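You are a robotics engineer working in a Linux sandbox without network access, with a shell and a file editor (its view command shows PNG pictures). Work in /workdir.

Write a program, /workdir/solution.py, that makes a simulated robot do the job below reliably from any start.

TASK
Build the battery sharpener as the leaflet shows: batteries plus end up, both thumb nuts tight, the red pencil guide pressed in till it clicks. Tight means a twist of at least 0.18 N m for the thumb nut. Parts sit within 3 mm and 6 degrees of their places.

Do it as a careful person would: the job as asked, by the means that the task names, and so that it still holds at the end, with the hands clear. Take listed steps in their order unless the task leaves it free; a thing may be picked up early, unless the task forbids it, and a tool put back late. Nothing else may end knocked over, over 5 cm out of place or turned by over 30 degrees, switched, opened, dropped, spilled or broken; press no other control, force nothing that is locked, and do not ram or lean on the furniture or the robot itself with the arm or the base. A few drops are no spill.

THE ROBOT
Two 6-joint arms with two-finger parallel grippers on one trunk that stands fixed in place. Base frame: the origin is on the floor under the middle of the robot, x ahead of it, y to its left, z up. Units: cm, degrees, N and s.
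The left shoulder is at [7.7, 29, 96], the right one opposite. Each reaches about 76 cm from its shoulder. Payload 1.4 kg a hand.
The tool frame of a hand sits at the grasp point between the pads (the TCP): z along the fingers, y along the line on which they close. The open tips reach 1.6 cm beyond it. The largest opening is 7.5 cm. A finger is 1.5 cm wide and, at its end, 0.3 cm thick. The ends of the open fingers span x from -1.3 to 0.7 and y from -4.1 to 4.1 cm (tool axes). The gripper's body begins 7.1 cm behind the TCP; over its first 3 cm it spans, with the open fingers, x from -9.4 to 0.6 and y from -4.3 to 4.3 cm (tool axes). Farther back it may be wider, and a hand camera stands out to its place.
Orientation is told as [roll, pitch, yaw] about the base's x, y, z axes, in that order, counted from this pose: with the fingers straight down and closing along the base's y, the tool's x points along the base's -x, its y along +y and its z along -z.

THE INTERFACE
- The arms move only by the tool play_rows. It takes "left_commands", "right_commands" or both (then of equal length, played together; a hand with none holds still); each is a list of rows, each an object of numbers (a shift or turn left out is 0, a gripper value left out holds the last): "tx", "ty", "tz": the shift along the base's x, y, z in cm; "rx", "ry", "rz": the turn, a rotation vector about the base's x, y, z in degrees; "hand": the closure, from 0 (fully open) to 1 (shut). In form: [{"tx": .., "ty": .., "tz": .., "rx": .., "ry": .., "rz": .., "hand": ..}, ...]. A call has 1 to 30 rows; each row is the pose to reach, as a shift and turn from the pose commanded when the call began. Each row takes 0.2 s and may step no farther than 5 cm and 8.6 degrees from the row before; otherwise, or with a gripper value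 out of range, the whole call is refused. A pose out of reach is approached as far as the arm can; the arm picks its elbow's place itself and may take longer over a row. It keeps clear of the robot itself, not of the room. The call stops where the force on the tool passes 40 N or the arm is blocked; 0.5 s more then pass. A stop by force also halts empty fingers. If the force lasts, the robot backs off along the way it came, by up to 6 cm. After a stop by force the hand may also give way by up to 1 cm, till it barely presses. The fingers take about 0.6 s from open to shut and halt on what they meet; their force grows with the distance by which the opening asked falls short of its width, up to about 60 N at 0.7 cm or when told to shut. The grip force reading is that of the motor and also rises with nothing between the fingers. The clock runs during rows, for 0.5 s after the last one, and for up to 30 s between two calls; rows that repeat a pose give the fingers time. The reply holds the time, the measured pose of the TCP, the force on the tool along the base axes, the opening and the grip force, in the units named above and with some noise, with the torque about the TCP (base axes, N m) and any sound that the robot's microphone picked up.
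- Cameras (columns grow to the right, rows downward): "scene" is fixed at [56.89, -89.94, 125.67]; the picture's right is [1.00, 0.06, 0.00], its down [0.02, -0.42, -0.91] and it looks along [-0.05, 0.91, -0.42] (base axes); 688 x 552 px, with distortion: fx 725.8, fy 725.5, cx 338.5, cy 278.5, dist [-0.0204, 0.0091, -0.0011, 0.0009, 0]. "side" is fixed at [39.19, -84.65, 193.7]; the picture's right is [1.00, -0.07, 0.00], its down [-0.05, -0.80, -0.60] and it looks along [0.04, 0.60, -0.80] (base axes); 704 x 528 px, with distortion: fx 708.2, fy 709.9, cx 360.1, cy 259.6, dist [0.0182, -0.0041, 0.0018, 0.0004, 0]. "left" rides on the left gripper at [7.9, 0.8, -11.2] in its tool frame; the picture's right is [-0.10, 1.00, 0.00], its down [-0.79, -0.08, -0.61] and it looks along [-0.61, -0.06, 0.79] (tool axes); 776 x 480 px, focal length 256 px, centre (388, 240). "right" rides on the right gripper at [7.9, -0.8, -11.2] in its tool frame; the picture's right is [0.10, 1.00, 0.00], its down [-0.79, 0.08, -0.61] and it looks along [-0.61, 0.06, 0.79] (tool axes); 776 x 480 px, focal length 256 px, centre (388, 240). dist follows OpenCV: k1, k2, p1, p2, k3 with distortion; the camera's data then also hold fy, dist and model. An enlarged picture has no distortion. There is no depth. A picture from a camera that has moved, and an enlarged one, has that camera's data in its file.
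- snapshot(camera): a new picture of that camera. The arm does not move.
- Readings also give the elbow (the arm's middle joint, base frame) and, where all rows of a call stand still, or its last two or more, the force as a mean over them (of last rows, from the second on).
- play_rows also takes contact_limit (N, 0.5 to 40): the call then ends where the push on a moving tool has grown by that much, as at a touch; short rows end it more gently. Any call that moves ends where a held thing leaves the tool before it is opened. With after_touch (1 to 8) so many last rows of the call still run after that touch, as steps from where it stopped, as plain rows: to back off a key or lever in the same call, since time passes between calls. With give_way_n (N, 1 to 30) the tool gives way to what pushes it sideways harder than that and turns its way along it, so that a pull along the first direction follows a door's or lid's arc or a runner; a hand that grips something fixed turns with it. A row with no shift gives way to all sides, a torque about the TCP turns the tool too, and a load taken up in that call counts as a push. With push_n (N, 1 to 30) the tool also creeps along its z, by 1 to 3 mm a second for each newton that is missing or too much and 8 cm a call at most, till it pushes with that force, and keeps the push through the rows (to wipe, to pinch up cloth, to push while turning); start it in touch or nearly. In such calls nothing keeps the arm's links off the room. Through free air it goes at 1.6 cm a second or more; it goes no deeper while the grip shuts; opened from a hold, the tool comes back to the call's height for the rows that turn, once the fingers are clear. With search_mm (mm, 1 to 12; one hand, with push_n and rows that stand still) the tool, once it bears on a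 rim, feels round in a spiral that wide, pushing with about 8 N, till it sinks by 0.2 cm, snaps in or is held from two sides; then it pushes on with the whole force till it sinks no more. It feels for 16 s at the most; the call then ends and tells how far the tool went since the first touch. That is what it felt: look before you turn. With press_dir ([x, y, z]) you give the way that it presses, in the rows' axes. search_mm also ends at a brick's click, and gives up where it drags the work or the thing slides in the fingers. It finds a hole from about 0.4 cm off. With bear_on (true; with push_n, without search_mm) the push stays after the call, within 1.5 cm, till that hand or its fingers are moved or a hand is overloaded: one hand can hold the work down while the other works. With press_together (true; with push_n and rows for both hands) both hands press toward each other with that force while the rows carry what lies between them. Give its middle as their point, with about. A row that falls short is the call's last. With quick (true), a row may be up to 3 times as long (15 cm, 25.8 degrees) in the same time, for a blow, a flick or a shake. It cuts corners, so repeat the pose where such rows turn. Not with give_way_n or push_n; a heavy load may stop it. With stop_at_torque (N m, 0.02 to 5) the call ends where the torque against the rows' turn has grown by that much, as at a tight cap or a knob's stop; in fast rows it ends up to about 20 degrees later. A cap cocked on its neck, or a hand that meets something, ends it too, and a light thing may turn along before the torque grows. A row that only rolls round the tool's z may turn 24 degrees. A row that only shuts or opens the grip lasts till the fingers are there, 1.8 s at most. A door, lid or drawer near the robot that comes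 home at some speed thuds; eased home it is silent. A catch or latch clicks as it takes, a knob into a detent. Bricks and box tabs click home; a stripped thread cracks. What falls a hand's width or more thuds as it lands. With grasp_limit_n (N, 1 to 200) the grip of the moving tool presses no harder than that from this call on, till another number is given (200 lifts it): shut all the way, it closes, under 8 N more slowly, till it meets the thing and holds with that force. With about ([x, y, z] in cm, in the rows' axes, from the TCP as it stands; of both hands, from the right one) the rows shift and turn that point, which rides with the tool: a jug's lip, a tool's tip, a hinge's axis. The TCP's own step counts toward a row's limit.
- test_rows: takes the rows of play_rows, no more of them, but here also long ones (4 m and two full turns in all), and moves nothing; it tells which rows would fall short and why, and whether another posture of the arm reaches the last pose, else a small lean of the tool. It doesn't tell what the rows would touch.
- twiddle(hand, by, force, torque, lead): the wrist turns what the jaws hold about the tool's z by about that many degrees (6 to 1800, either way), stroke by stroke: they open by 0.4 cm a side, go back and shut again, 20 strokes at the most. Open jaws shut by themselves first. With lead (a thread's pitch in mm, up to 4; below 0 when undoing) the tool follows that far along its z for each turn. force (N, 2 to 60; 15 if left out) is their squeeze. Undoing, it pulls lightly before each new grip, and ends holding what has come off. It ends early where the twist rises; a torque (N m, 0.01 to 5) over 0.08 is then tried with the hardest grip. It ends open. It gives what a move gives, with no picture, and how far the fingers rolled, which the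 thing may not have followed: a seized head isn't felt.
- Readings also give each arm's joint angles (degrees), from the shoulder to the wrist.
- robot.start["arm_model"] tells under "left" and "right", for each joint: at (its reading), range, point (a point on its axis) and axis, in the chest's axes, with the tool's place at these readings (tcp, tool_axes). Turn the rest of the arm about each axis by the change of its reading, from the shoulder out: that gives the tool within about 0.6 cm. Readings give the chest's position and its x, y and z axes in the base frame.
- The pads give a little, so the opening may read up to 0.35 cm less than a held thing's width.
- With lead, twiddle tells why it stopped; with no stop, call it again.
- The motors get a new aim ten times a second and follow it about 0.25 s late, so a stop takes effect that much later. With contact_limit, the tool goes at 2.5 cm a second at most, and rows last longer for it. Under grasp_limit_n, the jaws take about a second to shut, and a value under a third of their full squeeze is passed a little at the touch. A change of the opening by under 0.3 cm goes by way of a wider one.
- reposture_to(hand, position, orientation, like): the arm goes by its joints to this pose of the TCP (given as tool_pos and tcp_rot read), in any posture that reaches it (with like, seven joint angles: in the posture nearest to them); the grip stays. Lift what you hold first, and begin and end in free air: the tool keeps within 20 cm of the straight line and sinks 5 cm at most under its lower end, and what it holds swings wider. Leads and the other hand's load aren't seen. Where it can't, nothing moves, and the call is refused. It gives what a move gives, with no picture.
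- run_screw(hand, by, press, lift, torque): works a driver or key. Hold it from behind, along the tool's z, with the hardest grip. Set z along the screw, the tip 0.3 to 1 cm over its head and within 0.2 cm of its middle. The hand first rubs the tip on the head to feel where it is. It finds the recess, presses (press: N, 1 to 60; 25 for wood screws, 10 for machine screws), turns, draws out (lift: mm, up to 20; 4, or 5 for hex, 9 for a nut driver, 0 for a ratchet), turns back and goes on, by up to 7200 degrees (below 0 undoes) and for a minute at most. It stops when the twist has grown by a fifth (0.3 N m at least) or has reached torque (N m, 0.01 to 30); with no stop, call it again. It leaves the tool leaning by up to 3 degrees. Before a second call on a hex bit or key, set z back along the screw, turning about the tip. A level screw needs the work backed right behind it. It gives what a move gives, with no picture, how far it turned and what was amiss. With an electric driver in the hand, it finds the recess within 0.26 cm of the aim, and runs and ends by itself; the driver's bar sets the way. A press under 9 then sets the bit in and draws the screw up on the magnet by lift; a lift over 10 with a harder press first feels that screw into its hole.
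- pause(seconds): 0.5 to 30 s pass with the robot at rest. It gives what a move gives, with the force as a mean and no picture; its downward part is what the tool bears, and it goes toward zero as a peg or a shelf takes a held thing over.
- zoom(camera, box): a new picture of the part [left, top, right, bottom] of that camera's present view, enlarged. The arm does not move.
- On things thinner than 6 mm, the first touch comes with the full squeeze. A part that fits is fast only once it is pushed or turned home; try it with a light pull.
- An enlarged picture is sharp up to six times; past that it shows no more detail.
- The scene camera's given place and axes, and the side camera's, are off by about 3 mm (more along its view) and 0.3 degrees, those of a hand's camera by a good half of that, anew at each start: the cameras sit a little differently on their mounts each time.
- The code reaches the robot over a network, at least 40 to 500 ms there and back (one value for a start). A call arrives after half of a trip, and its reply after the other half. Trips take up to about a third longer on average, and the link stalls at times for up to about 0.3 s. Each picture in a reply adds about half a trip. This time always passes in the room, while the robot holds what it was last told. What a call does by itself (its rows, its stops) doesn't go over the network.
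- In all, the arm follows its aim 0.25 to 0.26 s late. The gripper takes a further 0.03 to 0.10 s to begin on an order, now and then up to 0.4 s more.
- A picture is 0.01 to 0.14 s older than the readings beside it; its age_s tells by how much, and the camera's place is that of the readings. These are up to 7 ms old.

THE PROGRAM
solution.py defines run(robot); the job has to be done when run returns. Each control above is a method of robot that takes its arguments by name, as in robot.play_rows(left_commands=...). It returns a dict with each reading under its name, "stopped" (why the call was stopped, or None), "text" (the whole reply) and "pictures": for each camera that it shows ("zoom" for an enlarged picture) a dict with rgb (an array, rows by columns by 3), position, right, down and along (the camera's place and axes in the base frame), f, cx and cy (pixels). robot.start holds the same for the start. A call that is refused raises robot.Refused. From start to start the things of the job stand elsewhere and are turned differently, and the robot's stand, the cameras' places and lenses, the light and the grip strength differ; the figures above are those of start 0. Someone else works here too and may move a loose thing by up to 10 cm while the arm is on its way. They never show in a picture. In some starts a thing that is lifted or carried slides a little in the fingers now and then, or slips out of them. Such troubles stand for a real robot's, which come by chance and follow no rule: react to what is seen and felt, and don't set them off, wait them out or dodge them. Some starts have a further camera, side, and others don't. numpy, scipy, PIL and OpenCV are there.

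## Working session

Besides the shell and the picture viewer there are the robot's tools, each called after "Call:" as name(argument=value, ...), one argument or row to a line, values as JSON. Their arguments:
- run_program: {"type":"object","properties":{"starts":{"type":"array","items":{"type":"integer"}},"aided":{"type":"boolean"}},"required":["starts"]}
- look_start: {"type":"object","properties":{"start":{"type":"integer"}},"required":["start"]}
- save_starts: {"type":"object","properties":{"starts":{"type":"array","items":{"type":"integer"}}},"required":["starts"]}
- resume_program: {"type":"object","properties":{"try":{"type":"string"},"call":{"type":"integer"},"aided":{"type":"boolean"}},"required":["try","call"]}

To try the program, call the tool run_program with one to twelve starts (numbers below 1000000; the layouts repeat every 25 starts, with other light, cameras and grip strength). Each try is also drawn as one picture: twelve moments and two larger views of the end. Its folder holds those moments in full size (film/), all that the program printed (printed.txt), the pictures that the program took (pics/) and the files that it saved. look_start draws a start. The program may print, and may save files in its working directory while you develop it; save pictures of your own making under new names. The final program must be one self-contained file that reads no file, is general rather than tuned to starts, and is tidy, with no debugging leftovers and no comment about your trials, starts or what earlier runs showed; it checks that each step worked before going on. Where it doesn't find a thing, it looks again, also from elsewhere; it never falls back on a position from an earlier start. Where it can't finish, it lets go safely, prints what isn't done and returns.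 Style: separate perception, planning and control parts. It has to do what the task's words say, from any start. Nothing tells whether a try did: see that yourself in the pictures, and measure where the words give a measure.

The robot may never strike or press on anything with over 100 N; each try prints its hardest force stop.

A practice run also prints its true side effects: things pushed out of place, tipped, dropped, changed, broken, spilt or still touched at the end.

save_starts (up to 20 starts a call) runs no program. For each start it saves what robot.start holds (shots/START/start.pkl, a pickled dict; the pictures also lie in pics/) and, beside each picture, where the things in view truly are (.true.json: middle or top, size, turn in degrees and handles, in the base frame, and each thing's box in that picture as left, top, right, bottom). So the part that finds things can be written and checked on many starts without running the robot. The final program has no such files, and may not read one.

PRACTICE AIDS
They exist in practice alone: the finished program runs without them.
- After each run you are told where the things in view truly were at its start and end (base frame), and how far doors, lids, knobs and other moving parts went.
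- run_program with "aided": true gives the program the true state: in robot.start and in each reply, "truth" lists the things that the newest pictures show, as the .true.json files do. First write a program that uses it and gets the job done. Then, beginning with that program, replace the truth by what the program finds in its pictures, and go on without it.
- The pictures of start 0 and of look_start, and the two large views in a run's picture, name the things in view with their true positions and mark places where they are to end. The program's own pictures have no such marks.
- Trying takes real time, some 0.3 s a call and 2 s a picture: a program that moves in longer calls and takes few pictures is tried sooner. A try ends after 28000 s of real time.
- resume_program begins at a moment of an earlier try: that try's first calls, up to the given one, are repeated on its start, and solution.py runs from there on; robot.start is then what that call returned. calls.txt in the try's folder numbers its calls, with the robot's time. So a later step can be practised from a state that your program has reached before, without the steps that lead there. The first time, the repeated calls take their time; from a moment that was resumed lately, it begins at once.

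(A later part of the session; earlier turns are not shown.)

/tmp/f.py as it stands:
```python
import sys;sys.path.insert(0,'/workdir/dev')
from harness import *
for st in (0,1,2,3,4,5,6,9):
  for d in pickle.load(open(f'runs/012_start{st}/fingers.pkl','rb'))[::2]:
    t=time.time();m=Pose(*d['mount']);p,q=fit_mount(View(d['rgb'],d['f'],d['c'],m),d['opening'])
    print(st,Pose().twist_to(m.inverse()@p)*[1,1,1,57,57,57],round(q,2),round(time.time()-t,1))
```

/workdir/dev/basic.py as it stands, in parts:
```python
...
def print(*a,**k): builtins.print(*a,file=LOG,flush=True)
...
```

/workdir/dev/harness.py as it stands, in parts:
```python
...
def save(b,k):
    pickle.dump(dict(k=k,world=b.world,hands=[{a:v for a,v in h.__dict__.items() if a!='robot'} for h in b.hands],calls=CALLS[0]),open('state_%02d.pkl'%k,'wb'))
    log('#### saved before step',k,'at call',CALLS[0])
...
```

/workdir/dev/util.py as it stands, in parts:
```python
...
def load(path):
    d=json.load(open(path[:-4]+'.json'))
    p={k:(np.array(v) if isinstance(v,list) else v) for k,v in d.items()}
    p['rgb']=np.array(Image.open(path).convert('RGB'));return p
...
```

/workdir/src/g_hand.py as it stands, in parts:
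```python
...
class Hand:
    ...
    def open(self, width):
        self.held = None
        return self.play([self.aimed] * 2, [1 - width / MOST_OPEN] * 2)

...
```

```bash
cd /workdir; for f in kit harness exp1 exp3 colours util bundle mont; do echo "#### $f"; cat dev/$f.py; done; cat solution.py dev/*.sh
```

```text
#### kit
"""Development helpers: logging, overlays, world seeded from the truth."""
import os
os.environ.setdefault('OMP_NUM_THREADS','1');os.environ.setdefault('OPENBLAS_NUM_THREADS','1')
import sys;sys.path[:0]=['/workdir/src','/workdir/dev']
import builtins,pickle,time,json,glob,ctypes
try:
    _c=ctypes.CDLL('libc.so.6');_c.mallopt(-1,1<<28);_c.mallopt(-3,1<<25)
except Exception: pass
import numpy as np
from PIL import Image
np.set_printoptions(precision=2,suppress=True,linewidth=250)
T0=time.time();LOG=[None];COUNT=[0];CALLS=[0]
def log(*a):
    builtins.print('[%4d c%d]'%(time.time()-T0,CALLS[0]),*[('%.2f'%x if isinstance(x,(float,np.floating)) else x) for x in a],file=LOG[0] or sys.stdout,flush=True)
def trace(h,goal,n,opt):
    e=goal.twist_to(h.pose)
    snd=h.heard and 'HEARD '+h.heard
    log('   .',h.side[0],n,'to',goal.p,'err',e[:3],'%.1fdeg'%np.degrees(np.linalg.norm(e[3:])),'F',h.force.round(0),'T',h.torque,'w',h.opening,opt or '',h.stopped or '',snd or '')
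def show(tag,view,bodies,others=()):
    from c_vision import outline
    im=(255*(view.rgb/255)**.7).astype(np.uint8)
    for b in bodies:
        l=outline(view,[b],[o for o in [*bodies,*others] if o is not b],b.pose.p,5)
        for u,v in np.rint(l.pixels).astype(int): im[v,u]=(255,255,0)
    COUNT[0]+=1;os.makedirs('ov',exist_ok=True)
    Image.fromarray(im[::-1,::-1] if im.shape[1]==776 else im).save('ov/%03d_%s.jpg'%(COUNT[0],tag.replace(' ','_')),quality=90)
    return COUNT[0]
builtins.log=log;builtins.trace=trace;builtins.show=show
class Counting:
    def __init__(s,robot): s._r=robot;s.start=robot.start;s.Refused=robot.Refused;s.last=robot.start
    def __getattr__(s,k):
        f=getattr(s._r,k)
        def g(**kw):
            r=f(**kw);CALLS[0]+=1;s.last=r;return r
        return g
KIND={'sharpener base':'base','sharpener hood':'hood'}
def truth_of(st):
    T={}
    for f in glob.glob('/workdir/shots/%d/pics/*.true.json'%st):
        for t in json.load(open(f))['things']: T[t['name'],tuple(t['centre'])]=t
    return list(T.values())
def bodies_of(truth):
    from b_models import Body,upright
    return [Body(KIND.get(t['name'],t['name']),upright([*t['centre'][:2],t['foot_top_z'][0]],t['yaw'])) for t in truth]
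class Fake:
    Refused=Exception
    def __init__(s,st): s.start=pickle.load(open('/workdir/shots/%d/start.pkl'%st,'rb'))
#### harness
from kit import *
import kit,traceback
from h_job import *
def seed(b,robot,st):
    w=b.world;w.things=bodies_of(truth_of(st))
    m=w.loose('motor')[0];w.things.append(Body('motor block',upright([*m.pose.p[:2],74],0)))
    P=np.array([t.pose.p[:2] for t in w.things]);n=-direction({0:42,9:-3,3:-3}[st])[:2]
    w.table_edges=np.array([[*n,-(P@n).max()-6]])
    w.things.append(Body('pencil guide',upright([*GUIDE[st],74])))
    E=pickle.load(open('/workdir/dev/errors.pkl','rb'))
    for h in b.hands:
        e=E[st,h.side].copy()
        if hasattr(robot,'zoom'):
            h.find_mount();e[16:22]=Pose().twist_to(Pose().moved(e[16:22])@h.told_mount@h.mount.inverse())
        h.chain.errors=e
GUIDE={0:(19.4,24.2),9:(44.2,33.5),3:(29.7,23.9)}
def save(b,k):
    pickle.dump(dict(k=k,world=b.world,hands=[{a:v for a,v in h.__dict__.items() if a!='robot'} for h in b.hands],calls=CALLS[0]),open('state_%02d.pkl'%k,'wb'))
    log('#### saved before step',k,'at call',CALLS[0])
def go(robot,steps,resume=None):
    LOG[0]=open('log.txt','a');st=int(os.getcwd().split('start')[-1].split('_')[0]);robot=Counting(robot)
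    if resume:
        S=pickle.load(open(resume,'rb'));b=Builder.__new__(Builder);b.robot=robot;b.world=S['world'];b.hands=[];CALLS[0]=S['calls']
        for d in S['hands']:
            h=Hand.__new__(Hand);h.__dict__.update(d);h.robot=robot;b.hands.append(h)
    else:
        b=Builder(robot);seed(b,robot,st)
    try:
        for k in steps:
            save(b,k);b.do_step(STEPS[k])
        save(b,k+1)
    except Exception: log(traceback.format_exc());print(traceback.format_exc()[-300:])
    return b
#### exp1
from harness import *
PLAN={3:range(12,16),9:range(12,16)}
def reseed(b):
    for h in b.hands:
        if h.held is not None or h.closure>0.95: h.open(7)
        h.move(h.aimed.lifted(max(0,96-h.aimed.p[2])))
    for h in b.hands: b.park(h)
    T=[]
    for cam in('side','scene'): T+=b.robot.snapshot(camera=cam)['truth']
    B=bodies_of(T)
    for t in b.world.things:
        if t in b.world.fitted: continue
        c=[x for x in B if x.kind==t.kind and not any(np.linalg.norm(x.pose.p-f.pose.p)<1.5 for f in b.world.things if f is not t and f.kind==t.kind)]
        if c: b.world.put(t,min(c,key=lambda x:np.linalg.norm(x.pose.p-t.pose.p)).pose)
def run(robot):
    LOG[0]=open('log.txt','a');st=int(os.getcwd().split('start')[-1].split('_')[0]);robot=Counting(robot)
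    work(Builder(robot),robot,st)
def work(b,robot,st):
    seed(b,robot,st)
    for k in PLAN.get(st,range(16)):
        log('######## step',k)
        for attempt in range(2):
            try: b.do_step(STEPS[k]);break
            except Setback as e:
                log('SETBACK',e);held=any(h.held is not None for h in b.hands)
                if held: return
                reseed(b)
            except Exception: log(traceback.format_exc());return
        else: return
    for h in b.hands: b.park(h)
#### exp3
"""Collects survey pictures (uncalibrated), then optionally runs steps with stored calibration."""
from harness import *
import exp1
def run(robot):
    try: go(robot)
    except Exception: log(traceback.format_exc());print('error')
def go(robot):
    LOG[0]=open('log.txt','a');st=int(os.getcwd().split('start')[-1].split('_')[0]);robot=Counting(robot)
    b=Builder(robot);w=b.world;w.things=bodies_of(truth_of(st));D=[]
    base=w.base.pose
    def snap(cam,h=None):
        r=robot.snapshot(camera=cam)
        for x in b.hands:
            if x.side==cam: x.read=camera_pose(r['pictures'][cam])@x.told_mount.inverse()
        D.append(dict(cam=cam,pic=r['pictures'][cam],read={x.side:x.read for x in b.hands},opening={x.side:x.opening for x in b.hands},truth=r['truth']))
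    for h in b.hands:
        b.park(h);h.find_mount()
    for cam in ('scene','side'):
        if cam in robot.start['pictures']: snap(cam)
    for h in b.hands: snap(h.side)
    for heights,n in (((30,34),2),((9,18),5)):
        for h in b.hands:
            taken=[h.chain.true_pose(d['read'][h.side]) for d in D if d['cam']==h.side]
            try:
                for tool in plan_views(w,h,n,heights,taken):
                    b.travel(h,tool);h.settle(tool);snap(h.side)
                b.park(h)
            except Setback as e: log('SETBACK',e);b.park(h)
    pickle.dump(dict(shots=D,mount={h.side:(h.mount,h.told_mount) for h in b.hands}),open('survey.pkl','wb'))
    log('survey done',len(D))
    if st in exp1.PLAN: exp1.work(b,robot,st)
#### colours
import sys;sys.path[:0]=['/workdir/dev']
from harness import *
import util
def feats(rgb):
    im=np.log(cv2.GaussianBlur(rgb.astype(np.float32),(0,0),.7)+6)
    f=np.dstack([im[...,0]-im[...,1],im[...,2]-im[...,1],im.mean(2)])
    g=(f[...,0]<-.15)&(f[...,1]<-.05)&(f[...,2]>3.6)&(f[...,0]>-.7)
    return f,np.median(f[g],axis=0),g
def paints(v,bodies):
    W,H=v.size;uv=np.mgrid[:H,:W][::-1].reshape(2,-1).T
    rays=np.c_[(uv+.5-v.centre)/v.focal,np.ones(len(uv))]@v.pose.R.T
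    best=np.full(len(uv),np.inf);lab=np.zeros(len(uv),int);names=['none']
    for b in bodies:
        px=v.project(b.corners)[0];i=np.flatnonzero(((uv>px.min(0))&(uv<px.max(0))).all(1))
        for s in b.shape.solids:
            t=first_hit(s,b.pose.inverse()(v.pose.p),rays[i]@b.pose.R);k=t<best[i];n=b.kind+'/'+s.paint
            if n not in names: names.append(n)
            best[i[k]]=t[k];lab[i[k]]=names.index(n)
    return lab.reshape(H,W),names
if __name__=='__main__':
    S={}
    for st in range(13):
        B=bodies_of(truth_of(st))
        if st in GUIDE: B.append(Body('pencil guide',upright([*GUIDE[st],74])))
        m=[b for b in B if b.kind=='motor'][0];B.append(Body('motor block',upright([*m.pose.p[:2],74],m.pose.yaw)))
        for cam in('scene','side'):
            v=View.of(util.load('/workdir/shots/%d/pics/000_%s.png'%(st,cam)));f,t,g=feats(v.rgb);C=[];good=set()
            for b in B:
                s=sight([v],[b],[o for o in B if o is not b],(.6,.6,.05,.005,.005,.05 if b.kind!='motor block' else .5),.8)
                C.append(b.at(s.pose))
                if s.quality<.5 or s.count<8: good.add(b.kind)
            lab,names=paints(v,C);S.setdefault('table0',[]).append(t[None]);S.setdefault('table',[]).append((f-t)[g&(lab==0)][::300])
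            for i,n in enumerate(names[1:],1):
                if n.split('/')[0] in good: continue
                k=cv2.erode((lab==i).astype('uint8'),np.ones((3,3)))>0
                if k.sum()>3: x=(f-t)[k];S.setdefault(n,[]).append(x[np.random.randint(len(x),size=100)])
    pickle.dump(S,open('/tmp/col.pkl','wb'))
    for n,x in S.items():
        X=np.vstack(x);q=np.percentile(X,[5,25,50,75,95],axis=0)
        print('%-22s %2d'%(n,len(x)),'u',q[:,0],'v',q[:,1],'l',q[:,2])
#### util
import json,numpy as np,glob,os
from PIL import Image
def load(path):
    d=json.load(open(path[:-4]+'.json'))
    p={k:(np.array(v) if isinstance(v,list) else v) for k,v in d.items()}
    p['rgb']=np.array(Image.open(path).convert('RGB'));return p
def ray(p,u,v):
    return p['along']+p['right']*(u-p['cx'])/p['f']+p['down']*(v-p['cy'])/p['f']
def onz(p,u,v,z):
    d=ray(p,u,v);return p['position']+d*(z-p['position'][2])/d[2]
def height(p,u,v,xy):
    d=ray(p,u,v);t=((xy[:2]-p['position'][:2])@d[:2])/(d[:2]@d[:2]);return (p['position']+t*d)[2]
#### bundle
import sys;sys.path[:0]=['/workdir/src','/workdir/dev']
from dims import *
import util,json,glob
def rect(x0,x1,y,z):
    c=[(x1,y),(x0,y),(x0,-y),(x1,-y)];return [Line((*c[i-1],z),(*c[i],z)) for i in range(4)]
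M={
'drive':(dict(root=2.38,tip=2.6,h=.6,r=.8,g=1.85,t=2.65,r2=.5,t2=3.3,a=.6,b=.3),lambda root,tip,h,r,g,t,r2,t2,a,b:[Teeth(N[0],root,tip,a,b,h),Rim(r,h),Rim(r,g),Rim(r-.02,t-.02),Teeth(N[0],root,tip,a,b,0),Flanks(r,h,t-.1),Flanks(r2,t,t2),Rim(r2,t)]),
'idler':(dict(root=1.28,tip=1.5,h=.6,r=.65,t=1.7,bore=.33,a=.6,b=.3),lambda root,tip,h,r,t,bore,a,b:[Teeth(28,root,tip,a,b,h),Teeth(28,root,tip,a,b,0),Rim(r,h),Rim(r-.02,t-.02),Rim(bore,t),Flanks(r,h,t-.1)]),
'deck':(dict(x0=-6.4,x1=6.3,y=4.4,h=.3,hx=-1.9,hr=.86,px=-5.7,pr=.35,rx=4.9,ry=3.6,cx=3.9,cr=1.73,ct=1.8,ci=1.43,cz=1.7),lambda x0,x1,y,h,hx,hr,px,pr,rx,ry,cx,cr,ct,ci,cz:[*rect(x0,x1,y,h),*rect(x0,x1,y,0),Rim(hr,h,hx),Rim(pr,h,px),Rim(pr,h,rx,ry),Rim(pr,h,rx,-ry),Rim(cr,h,cx),Rim(cr-.02,ct-.02,cx),Rim(ci,cz,cx),Flanks(cr,h,ct-.1,cx)]),
'motor':(dict(r=1.4,z0=2.1,z1=5.7,z2=6.25,r3=.4,z3=6.4,r2=1.37),lambda r,z0,z1,z2,r3,z3,r2:[Flanks(r,2.3,6.1),Rim(r,z0),Rim(r,z1),Rim(r2,z2),Rim(r3,z3)]),
'cutter':(dict(r=1.28,z1=1,z2=4.4,z3=5.2,r2=.8,t=6,b1=.58,b2=.45,z4=5.87),lambda r,z1,z2,z3,r2,t,b1,b2,z4:[Rim(r,.03),Rim(r-.02,z1-.02),Flanks(r,.05,z1-.05),Rim(r,z2+.02),Rim(r-.02,z3-.02),Flanks(r,z2+.05,z3-.05),Rim(r2,z3),Rim(r2-.02,t-.02),Rim(b1,t),Rim(b2,z4),Flanks(r2,z3+.05,t-.05)]),
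'cup':(dict(r=2.8,t=5.4,ri=2.52),lambda r,t,ri:[Rim(r,.03),Rim(r-.02,t-.02),Rim(ri,t-.02),Flanks(r,.05,t-.05)]),
'ring':(dict(r=2.8,z=.62,t=1.4,r0=2.45),lambda r,z,t,r0:[Rim(r,z),Rim(r-.02,t-.02),Flanks(r,z+.03,t-.05),Rim(r0,.03)]),
'battery':(dict(r=1.31,z0=.15,z1=3.35,z2=4.65,r3=1.24,z3=4.8,r4=.35,t=5),lambda r,z0,z1,z2,r3,z3,r4,t:[Rim(r,z0),Rim(r,z1),Rim(r,z2),Rim(r3,z3),Rim(r4,t),Rim(r4,z3),Flanks(r,.2,4.6)]),
'nut':(dict(root=1.22,tip=1.3,t=1.5,z=.3,bore=.34,a=.65,b=.4),lambda root,tip,t,z,bore,a,b:[Teeth(30,root,tip,a,b,t),Teeth(30,root,tip,a,b,z),Rim(bore,t),Flanks(tip,z+.05,t-.05)]),
'hood':(dict(x=9.5,y=5,t=9.3,z=9.05,pr=.36,rx=2.4,ry=3.6,cx=-4.4,cr=1.8,ct=10.9,x2=9.5,y2=4.9,ci=1.0,cz=10.8),lambda x,y,t,z,pr,rx,ry,cx,cr,ct,x2,y2,ci,cz:[*frame(x,y,t),*frame(x,y,z),*frame(x2,y2,0),*posts(x2-.03,y2-.03,.2,9),Rim(pr,t,rx,ry),Rim(pr,t,rx,-ry),Rim(cr,t,cx),Rim(cr-.02,ct-.02,cx),Rim(ci,cz,cx),Flanks(cr,t,ct-.1,cx)]),
'base':(dict(x=9.45,y=4.95,h=1.45,x2=9.5,y2=5,h2=.35,p1=-8.2,p2=-4.4,p3=-.5,rx=2.4,ry=3.6,pr=.3,th=10.9,wx=6.6,wy=2.2,wr=1.66,wt=3.55,wi=1.34,wz=1.6,rr=.3,wi2=3.4),lambda x,y,h,x2,y2,h2,p1,p2,p3,rx,ry,pr,th,wx,wy,wr,wt,wi,wz,rr,wi2:[*frame(x,y,h),*frame(x2,y2,h2),Flanks(pr,1.7,4,p1),Flanks(pr,1.7,3,p2),Flanks(pr,1.7,2.9,p3),*[e for s in(1,-1) for e in(Flanks(rr,1.7,10.7,rx,s*ry),Rim(rr,th,rx,s*ry),Rim(wr,wz,wx,s*wy),Rim(wr-.03,wt-.02,wx,s*wy),Rim(wi,wi2,wx,s*wy),Flanks(wr,1.5,3.4,wx,s*wy))]]),
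'guide':(dict(r0=1,z1=1,r=1.4,t=1.9,b=.8),lambda r0,z1,r,t,b:[Rim(r0,.05),Flanks(r0,.1,z1-.05),Rim(r,z1+.02),Rim(r-.02,t-.02),Rim(b,t),Flanks(r,z1+.05,t-.05)]),
}
N=[50]
def scene_items(name):
    T=json.load(open('/workdir/shots/0/pics/000_scene.true.json'))['things'];out=[]
    from hand0 import things
    TH=things(dict(truth=T))+[('guide',upright([GUIDE0[0],GUIDE0[1],74]),None)]
    for f in sorted(glob.glob('/workdir/runs/002_start0/pics/*_zoom.png'))[7:]:
        v=View.of(util.load(f))
        for n,P,s in TH:
            if n==name and v.shows(*v.project(P.p+UP),border=50): out.append((v,P,'scene'))
    return out
GUIDE0=(19.4,24.2)
def allpts(edges,pose,view,step):
    eye=pose.inverse()(view.pose.p);L=[edge_points(e,eye,step) for e in edges]
    return np.vstack([a for a,b in L]),np.vstack([b for a,b in L]),np.concatenate([np.full(len(a),i) for i,(a,b) in enumerate(L)])
def bundle(name,items,fix=()):
    kind=K.get(name,name);p0,fn=M[name];p=dict(p0);keys=[k for k in p if k not in fix]
    SHAPES[kind]=SHAPES[kind]._replace(edges=fn(**p))
    poses=[];Q=[]
    for v,T,w in items:
        f,b=fitone(v,Body(kind,T),(.4,.4,.4,.007,.007,.1));poses.append(b.pose);Q.append(f.quality)
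    n=len(keys);items=[i for i,q in zip(items,Q) if q>.3];poses=[i for i,q in zip(poses,Q) if q>.3]
    for it,reach in enumerate((6,5,4,3,3,3)):
        H=np.zeros((n+6*len(items),)*2);g=np.zeros(len(H));st_={}
        H[:n,:n]+=np.eye(n)/.15**2;g[:n]+=np.array([p0[k]-p[k] for k in keys])/.15**2
        for j,(v,T,w) in enumerate(items):
            P=poses[j];step=3/v.scale_at(P.p);L,D,lab=allpts(fn(**p),P,v,step);W=P(L);px,z=v.project(W)
            keep=v.shows(px,z)&~hidden_from(v.pose.p,W,[Body(kind,P)],(),.08)
            al=v.project(W+.01*D@P.R.T)[0]-px;nr=np.c_[-al[:,1],al[:,0]];nr/=np.linalg.norm(nr,axis=1,keepdims=True)
            J=np.zeros((len(L),len(H)))
            for i,k in enumerate(keys):
                L2=allpts(fn(**{**p,k:p[k]+1e-5}),P,v,step)[0]
                if len(L2)==len(L): J[:,i]=((v.project(P(L2))[0]-px)*nr).sum(1)/1e-5
            for i in range(6): J[:,n+6*j+i]=((v.project(P.moved(np.eye(6)[i]*1e-5)(L))[0]-px)*nr).sum(1)/1e-5
            off,s=edge_peaks(v,Outline(W[keep],px[keep],nr[keep],0,0,0),reach)
            wv=s*np.exp(-.5*(off/(.5*reach))**2);k=wv.argmax(1);o=off[np.arange(len(k)),k];ww=wv.max(1)**2*.15
            J=J[keep];H+=J.T@(J*ww[:,None]);g+=J.T@(ww*o)
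            sp=np.r_[[.15 if w=='hand' else .4]*3,.005,.005,1];sl=slice(n+6*j,n+6*j+6);H[sl,sl]+=np.diag(sp**-2);g[sl]+=P.twist_to(T)*sp**-2*[1,1,1,1,1,0]
            for l in np.unique(lab[keep]): st_.setdefault(l,[]).append(np.c_[o,wv.max(1)][lab[keep]==l])
        x=np.linalg.solve(H,g)
        for i,k in enumerate(keys): p[k]+=x[i]
        poses=[P.moved(x[n+6*j:n+6*j+6]) for j,P in enumerate(poses)]
    sd=np.sqrt(np.diag(np.linalg.inv(H)))
    print(name,'q',np.round(Q,2),'\n  ',' '.join('%s=%.3f(%.3f)'%(k,p[k],sd[i]) for i,k in enumerate(keys)))
    print('   dz',np.round([P.p[2]-T.p[2] for P,(v,T,w) in zip(poses,items)],2),'hits',' '.join('%.2f'%np.mean(np.vstack(st_[l])[:,1]>.3) for l in sorted(st_)))
    SHAPES[kind]=SHAPES[kind]._replace(edges=fn(**p))
    return [(v,Body(kind,P)) for P,(v,T,w) in zip(poses,items)]
def crop(v,b,W=520,Hh=400):
    im=draw(v,[b],spacing=4);l=outline(v,[b],[],b.pose.p);lo,hi=l.pixels.min(0),l.pixels.max(0);c=(lo+hi)/2;s=max((hi-lo)/[W,Hh])*1.15
    im=Image.fromarray(im).crop(tuple(np.r_[c-s*np.array([W,Hh])/2,c+s*np.array([W,Hh])/2].astype(int))).resize((W,Hh),Image.LANCZOS)
    return np.array(im)[::-1,::-1] if v.size[0]==776 else np.array(im)
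if __name__=='__main__':
    D=loadall();rows=[]
    for name in sys.argv[1:]:
        if name.startswith('N'): N[0]=int(name[1:]);continue
        items=[(View.of(d['pic'],d['cam']),d['T'],'hand') for d in D if d['name']==name and 'test' not in d and not(name=='idler' and d['run'][-1]=='9')]+scene_items(name)
        R=bundle(name,items);rows.append(np.hstack([crop(*R[i%len(R)]) for i in (0,-3,-1)]))
    Image.fromarray(np.vstack(rows)).save('/tmp/a.png')
#### mont
#!/usr/bin/env python3
import sys,glob
from PIL import Image,ImageDraw
# usage: mont.py out cols scale files...
out,cols,sc=sys.argv[1],int(sys.argv[2]),float(sys.argv[3])
fs=sys.argv[4:]
ims=[Image.open(f).convert('RGB') for f in fs]
ims=[im.resize((int(im.width*sc),int(im.height*sc)),Image.LANCZOS) for im in ims]
w=max(i.width for i in ims);h=max(i.height for i in ims)
W=Image.new('RGB',(w*cols,h*((len(ims)+cols-1)//cols)))
for i,im in enumerate(ims):
    ImageDraw.Draw(im).text((3,3),fs[i].split('/')[-1][:-4],fill=(255,255,0))
    W.paste(im,((i%cols)*w,(i//cols)*h))
W.save(out)
import sys;sys.path.insert(0,'/workdir/dev')
from exp3 import *
#!/bin/bash
# brief.sh run [from_call]
grep -v "^\[.*\]    \. " $1/log.txt | grep -v "held \|standing\|####" | sed -e 's/base shift \[[^]]*\]//' | awk -v f=${2:-0} '{c=$0; sub(/^\[ *[0-9]+ c/,"",c); if (c+0>=f || $0 !~ /^\[/) print}' | cut -c1-${3:-150}
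#!/bin/bash
# part.sh run from to [grep -v pattern]
awk -v f=$2 -v t=$3 '{c=$0; sub(/^\[ *[0-9]+ c/,"",c); if (c+0>=f && c+0<t) print}' $1/log.txt | grep -v "${4:-frame q\|held }" | sed -e 's/^\[ *[0-9]* //' -e "s/{'contact_limit': 20}//" -e 's/  */ /g' -e 's/\[ /[/g' -e 's/ \]/]/g' | cut -c1-${5:-170}
#!/bin/bash
# one line per plan / trouble
grep "==\|DAB\|STUCK\|SETBACK\|Error\|AFTER\|##### end" $1/log.txt | sed -e 's/^\[ *[0-9]* //' -e 's/\] / /' | awk '/DAB/{printf "d%s",$3;next} /STUCK/{printf " S%s@%s",$3,$4;next} /AFTER/{sub(/^c[0-9]+ AFTER [a-z ]+/,"");printf " A:%s",$0;next} {printf "\n%s",$0} END{print ""}' | sed -e 's/  */ /g' | cut -c1-${2:-220}
```

```bash
cd /workdir; grep -h "stop_at_torque" runs/021_start3/log.txt | grep -v "} *$" | head -3 | cut -c1-260; grep -h AFTER runs/01[67]*/log.txt runs/021*/log.txt | cut -c1-90 | awk 'NR%2' | head -40
cat > /tmp/m.py <<'E'
import sys;sys.path[:0]=['/workdir/dev']
from harness import *
S=pickle.load(open(glob.glob('/workdir/runs/02[01]_start%s/survey.pkl'%sys.argv[1])[0],'rb'))['shots']
W=Image.new('RGB',(776*2,552+480*2))
for i,k in enumerate((0,1,2,3,4,6)):
    im=S[k]['pic']['rgb'];im=im[::-1,::-1] if im.shape[1]==776 else im
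    W.paste(Image.fromarray(im),(776*(i%2),[0,552,1032][i//2]))
W.save('/tmp/a.png')
E
python3 /tmp/m.py 4
```

```text
[ 818 c257]    . r 25 to [ 43.1  -10.72  87.  ] err [ 0.13 -0.59  0.07] 107.2deg F [-2.  2.  0.] T [-0.02 -0.15 -0.11] w 2.46 {'stop_at_torque': 0.15} stopped in row 9 (right hand): the torque grew by the amount asked; the commanded pose is now the measured on
[1341 c381]    . r 25 to [ 35.85 -10.63  87.06] err [-0.03 -0.74 -0.02] 108.7deg F [-2. -0. -0.] T [-0.12 -0.14 -0.11] w 2.47 {'stop_at_torque': 0.15} stopped in row 9 (right hand): the torque grew by the amount asked; the commanded pose is now the measured on
[ 145 c46] AFTER idler gear 0.70 251 [ 0.04 -0.04 -0.08] 17
[ 317 c109] AFTER spacer 0.74 281 [0.11 0.04 0.05] 47
[ 581 c173] AFTER spacer 0.74 242 [-0.01 -0.02  0.16] 72
[ 245 c85] AFTER drive gear 0.72 373 [0.04 0.06 0.17] 33
[ 409 c138] AFTER spacer 0.72 272 [0.01 0.01 0.13] 55
[ 767 c233] AFTER gear deck 0.79 510 [-0.06 -0.15  0.37] 96
[1038 c324] AFTER motor 0.65 205 [-0.22 -0.04  0.24] 146
[1249 c389] AFTER ring gear 0.82 120 [0.08 0.   0.1 ] 187
[1406 c443] AFTER battery 0.60 315 [ 0.03 -0.04  0.26] 211
[ 152 c50] AFTER idler gear 0.71 252 [ 0.06 -0.03  0.03] 17
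[ 316 c109] AFTER spacer 0.69 297 [-0.01 -0.15  0.03] 41
[ 505 c163] AFTER spacer 0.77 280 [-0.04 -0.18  0.22] 65
[ 811 c259] AFTER cutter head 0.73 449 [0.02 0.03 0.19] 112
[1103 c354] AFTER shavings cup 0.75 260 [-0.07 -0.02  0.04] 167
[2343 c574] AFTER battery 0.72 274 [-0.03 -0.14  0.07] 251
[ 334 c141] AFTER hood 0.85 400 [ 0.11  0.24 -0.18] 39
[1381 c397] AFTER thumb nut 0.79 212 [ 0.01 -0.23  0.04] 103
[ 545 c192] AFTER hood 0.83 445 [ 0.06 -0.53  0.17] 58
[1401 c415] AFTER thumb nut 0.79 216 [ 0.12 -0.13 -0.04] 115
```

View /tmp/a.png

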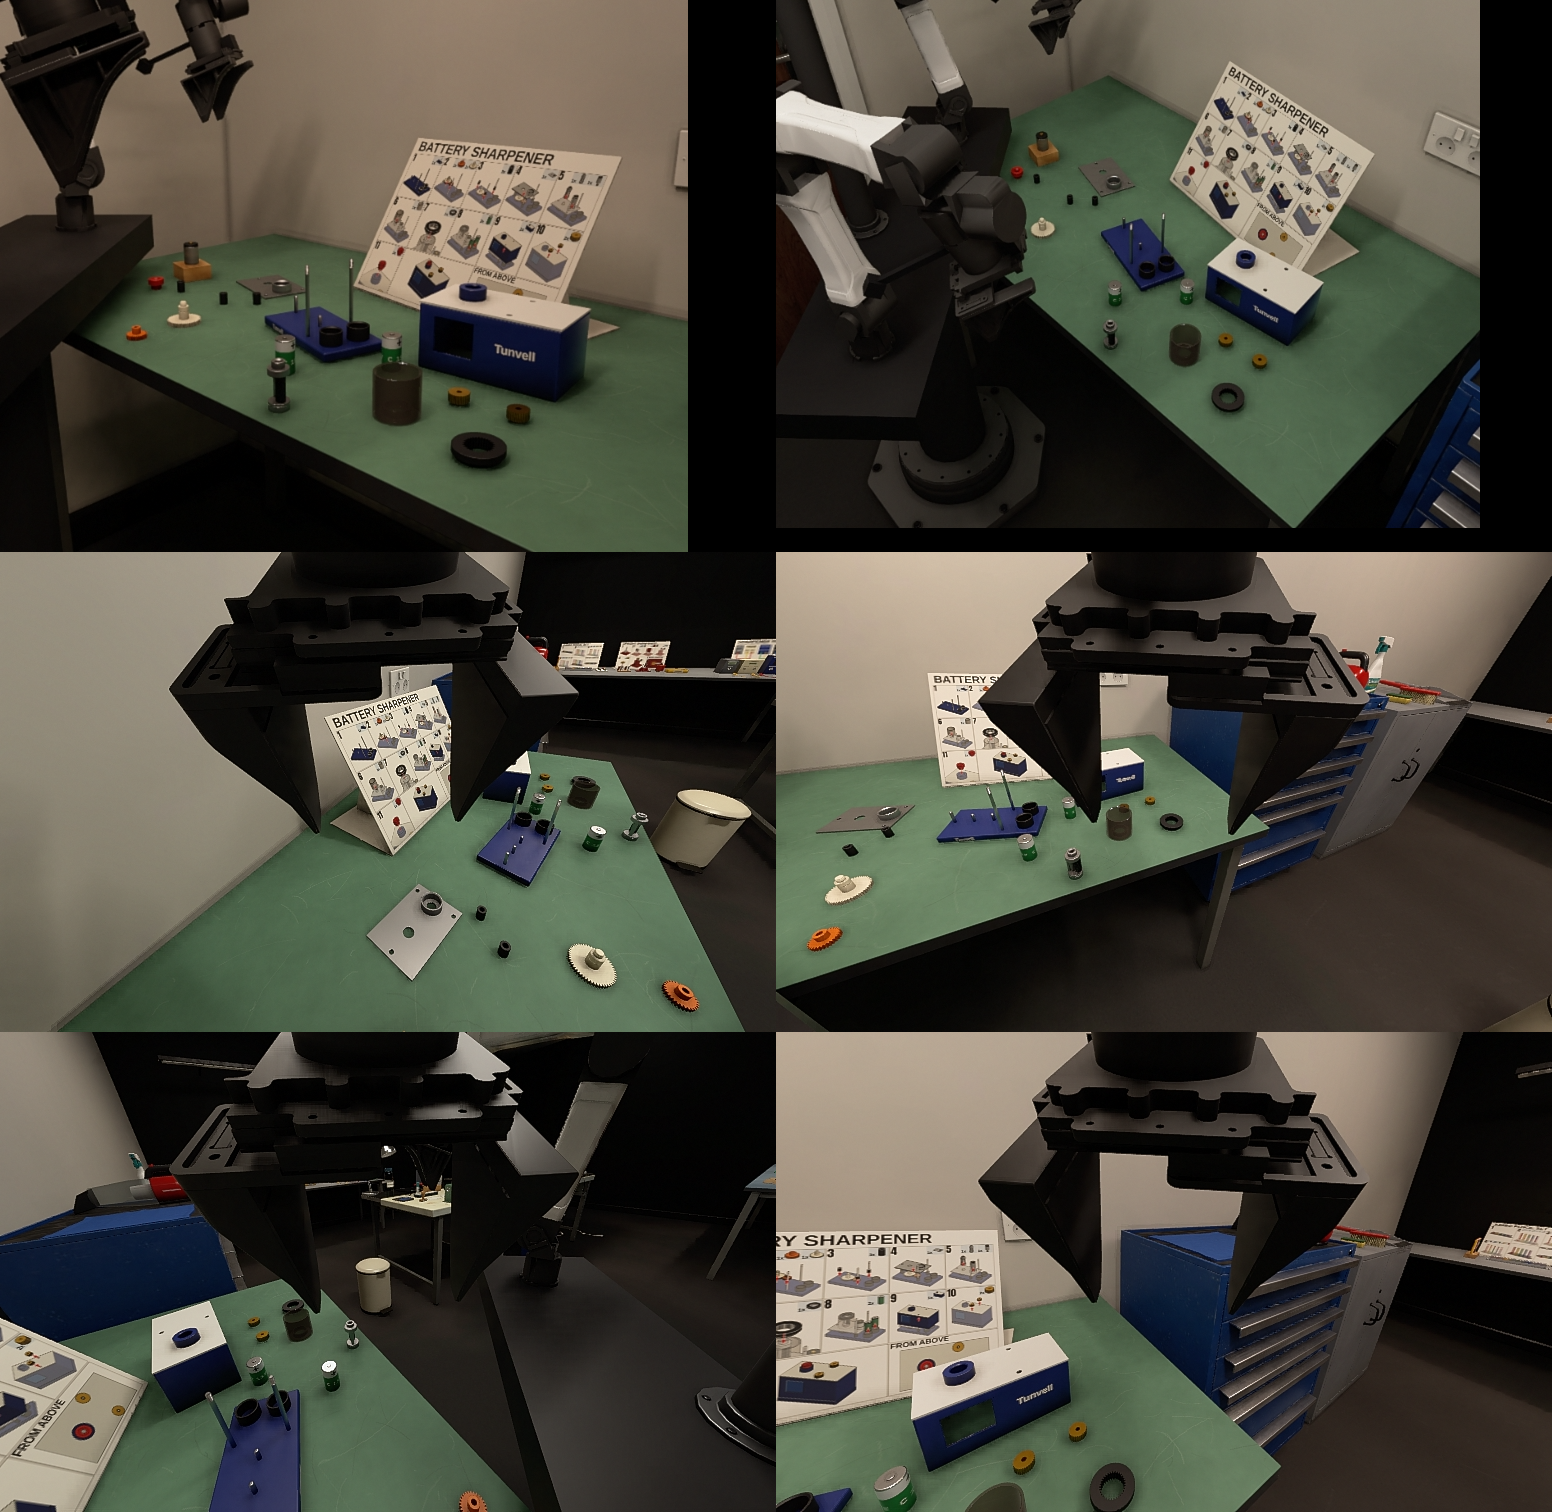

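```bash
cd /workdir; sed -i 's/if s.quality<.5 or s.count<8: good.add(b.kind)/if (s.quality<.5 or s.count<8) and b.kind not in ("drive gear","idler gear","thumb nut"): good.add(b.kind)/' dev/colours.py; python3 dev/colours.py | grep "gear/\|nut\|table"; f=$(ls runs/002_start0/pics/*_zoom.json | sed -n 9p); cat $f | tr -d ' \n' | cut -c1-500; python3 -c "
from PIL import Image;print(Image.open('${f%.json}.png').size)"; cat dev/layouts.py | head -30; python3 - <<'E'
import pickle,glob
for f in sorted(glob.glob('/workdir/runs/02*/survey.pkl')):
    S=pickle.load(open(f,'rb'))['shots'];print(f[14:26],[s['cam'] for s in S[:3]],len(S),sorted({t['name'] for s in S for t in s['truth']}-{'battery','spacer','thumb nut','cutter head','drive gear','idler gear','gear deck','ring gear','shavings cup','motor','sharpener base','sharpener hood'}))
E
```

```text
table0                 26 u [-0.29 -0.25 -0.24 -0.23 -0.18] v [-0.32 -0.29 -0.27 -0.25 -0.22] l [4.39 4.43 4.45 4.51 4.58]
table                  26 u [-0.04 -0.01 -0.    0.01  0.03] v [-0.06 -0.01  0.    0.01  0.03] l [-0.43 -0.1  -0.    0.07  0.18]
drive gear/white       26 u [0.3  0.33 0.34 0.35 0.36] v [-0.06  0.03  0.07  0.08  0.09] l [-0.26  0.23  0.51  0.64  0.75]
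idler gear/orange      26 u [0.29 0.93 1.02 1.17 1.36] v [-1.28 -0.93 -0.76 -0.57  0.15] l [-1.26 -0.83 -0.47 -0.21  0.23]
ring gear/black        25 u [0.07 0.26 0.32 0.34 0.37] v [-0.01  0.13  0.17  0.19  0.22] l [-2.37 -1.73 -0.98 -0.76 -0.3 ]
thumb nut/brass        26 u [0.31 0.46 0.56 0.6  0.73] v [-1.37 -1.2  -1.07 -0.9  -0.41] l [-1.51 -1.23 -0.63 -0.38  0.5 ]
{"position":[56.89,-89.94,125.67],"right":[0.9984,0.0573,0.0],"down":[0.0239,-0.4167,-0.9088],"along":[-0.0521,0.9073,-0.4173],"f":4407.3,"cx":1278.0,"cy":507.9,"age_s":0.137}
(688, 548)
import sys;sys.path[:0]=['/workdir/src','/workdir/dev']
from e_chain import *
import json,glob,pickle
from PIL import Image,ImageDraw
S=4;ims=[]
for st in range(13):
    T={}
    for f in glob.glob('shots/%d/pics/*.true.json'%st):
        for t in json.load(open(f))['things']: T[t['name'],tuple(t['centre'])]=t
    im=Image.new('RGB',(130*S//1-120,90*S),'white');d=ImageDraw.Draw(im)
    X=lambda p:((50-p[1])*S*1.0,(90-p[0])*S)
    s=pickle.load(open('shots/%d/start.pkl'%st,'rb'))
    for side in('left','right'):
        f=Chain(s,side).foot
        for r in(1,46,55,61): d.ellipse([*X(f[:2]+r),*X(f[:2]-r)],outline='lightgrey')
    for t in T.values():
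        P=upright(t['centre'],t['yaw']);a,b=np.array(t['size'][:2])/2
        if a>5: d.polygon([X(P([i*a,j*b,0])) for i,j in((1,1),(1,-1),(-1,-1),(-1,1))],outline='blue')
        else: d.ellipse([*X(P.p[:2]+a),*X(P.p[:2]-a)],outline='red')
        d.text(X(P.p),t['name'].split()[-1 if 'sharp' in t['name'] else 0][:3],fill='black')
    d.text((2,2),str(st)+' '+str(f.round(1)),fill='black');d.rectangle([0,0,im.width-1,im.height-1],outline='black');ims.append(im)
W=Image.new('RGB',(ims[0].width*4,ims[0].height*4),'white')
for i,im in enumerate(ims): W.paste(im,(i%4*im.width,i//4*im.height))
W.save('/tmp/a.png')Traceback (most recent call last):
  File "<stdin>", line 3, in <module>
ModuleNotFoundError: No module named 'a_geometry'
```

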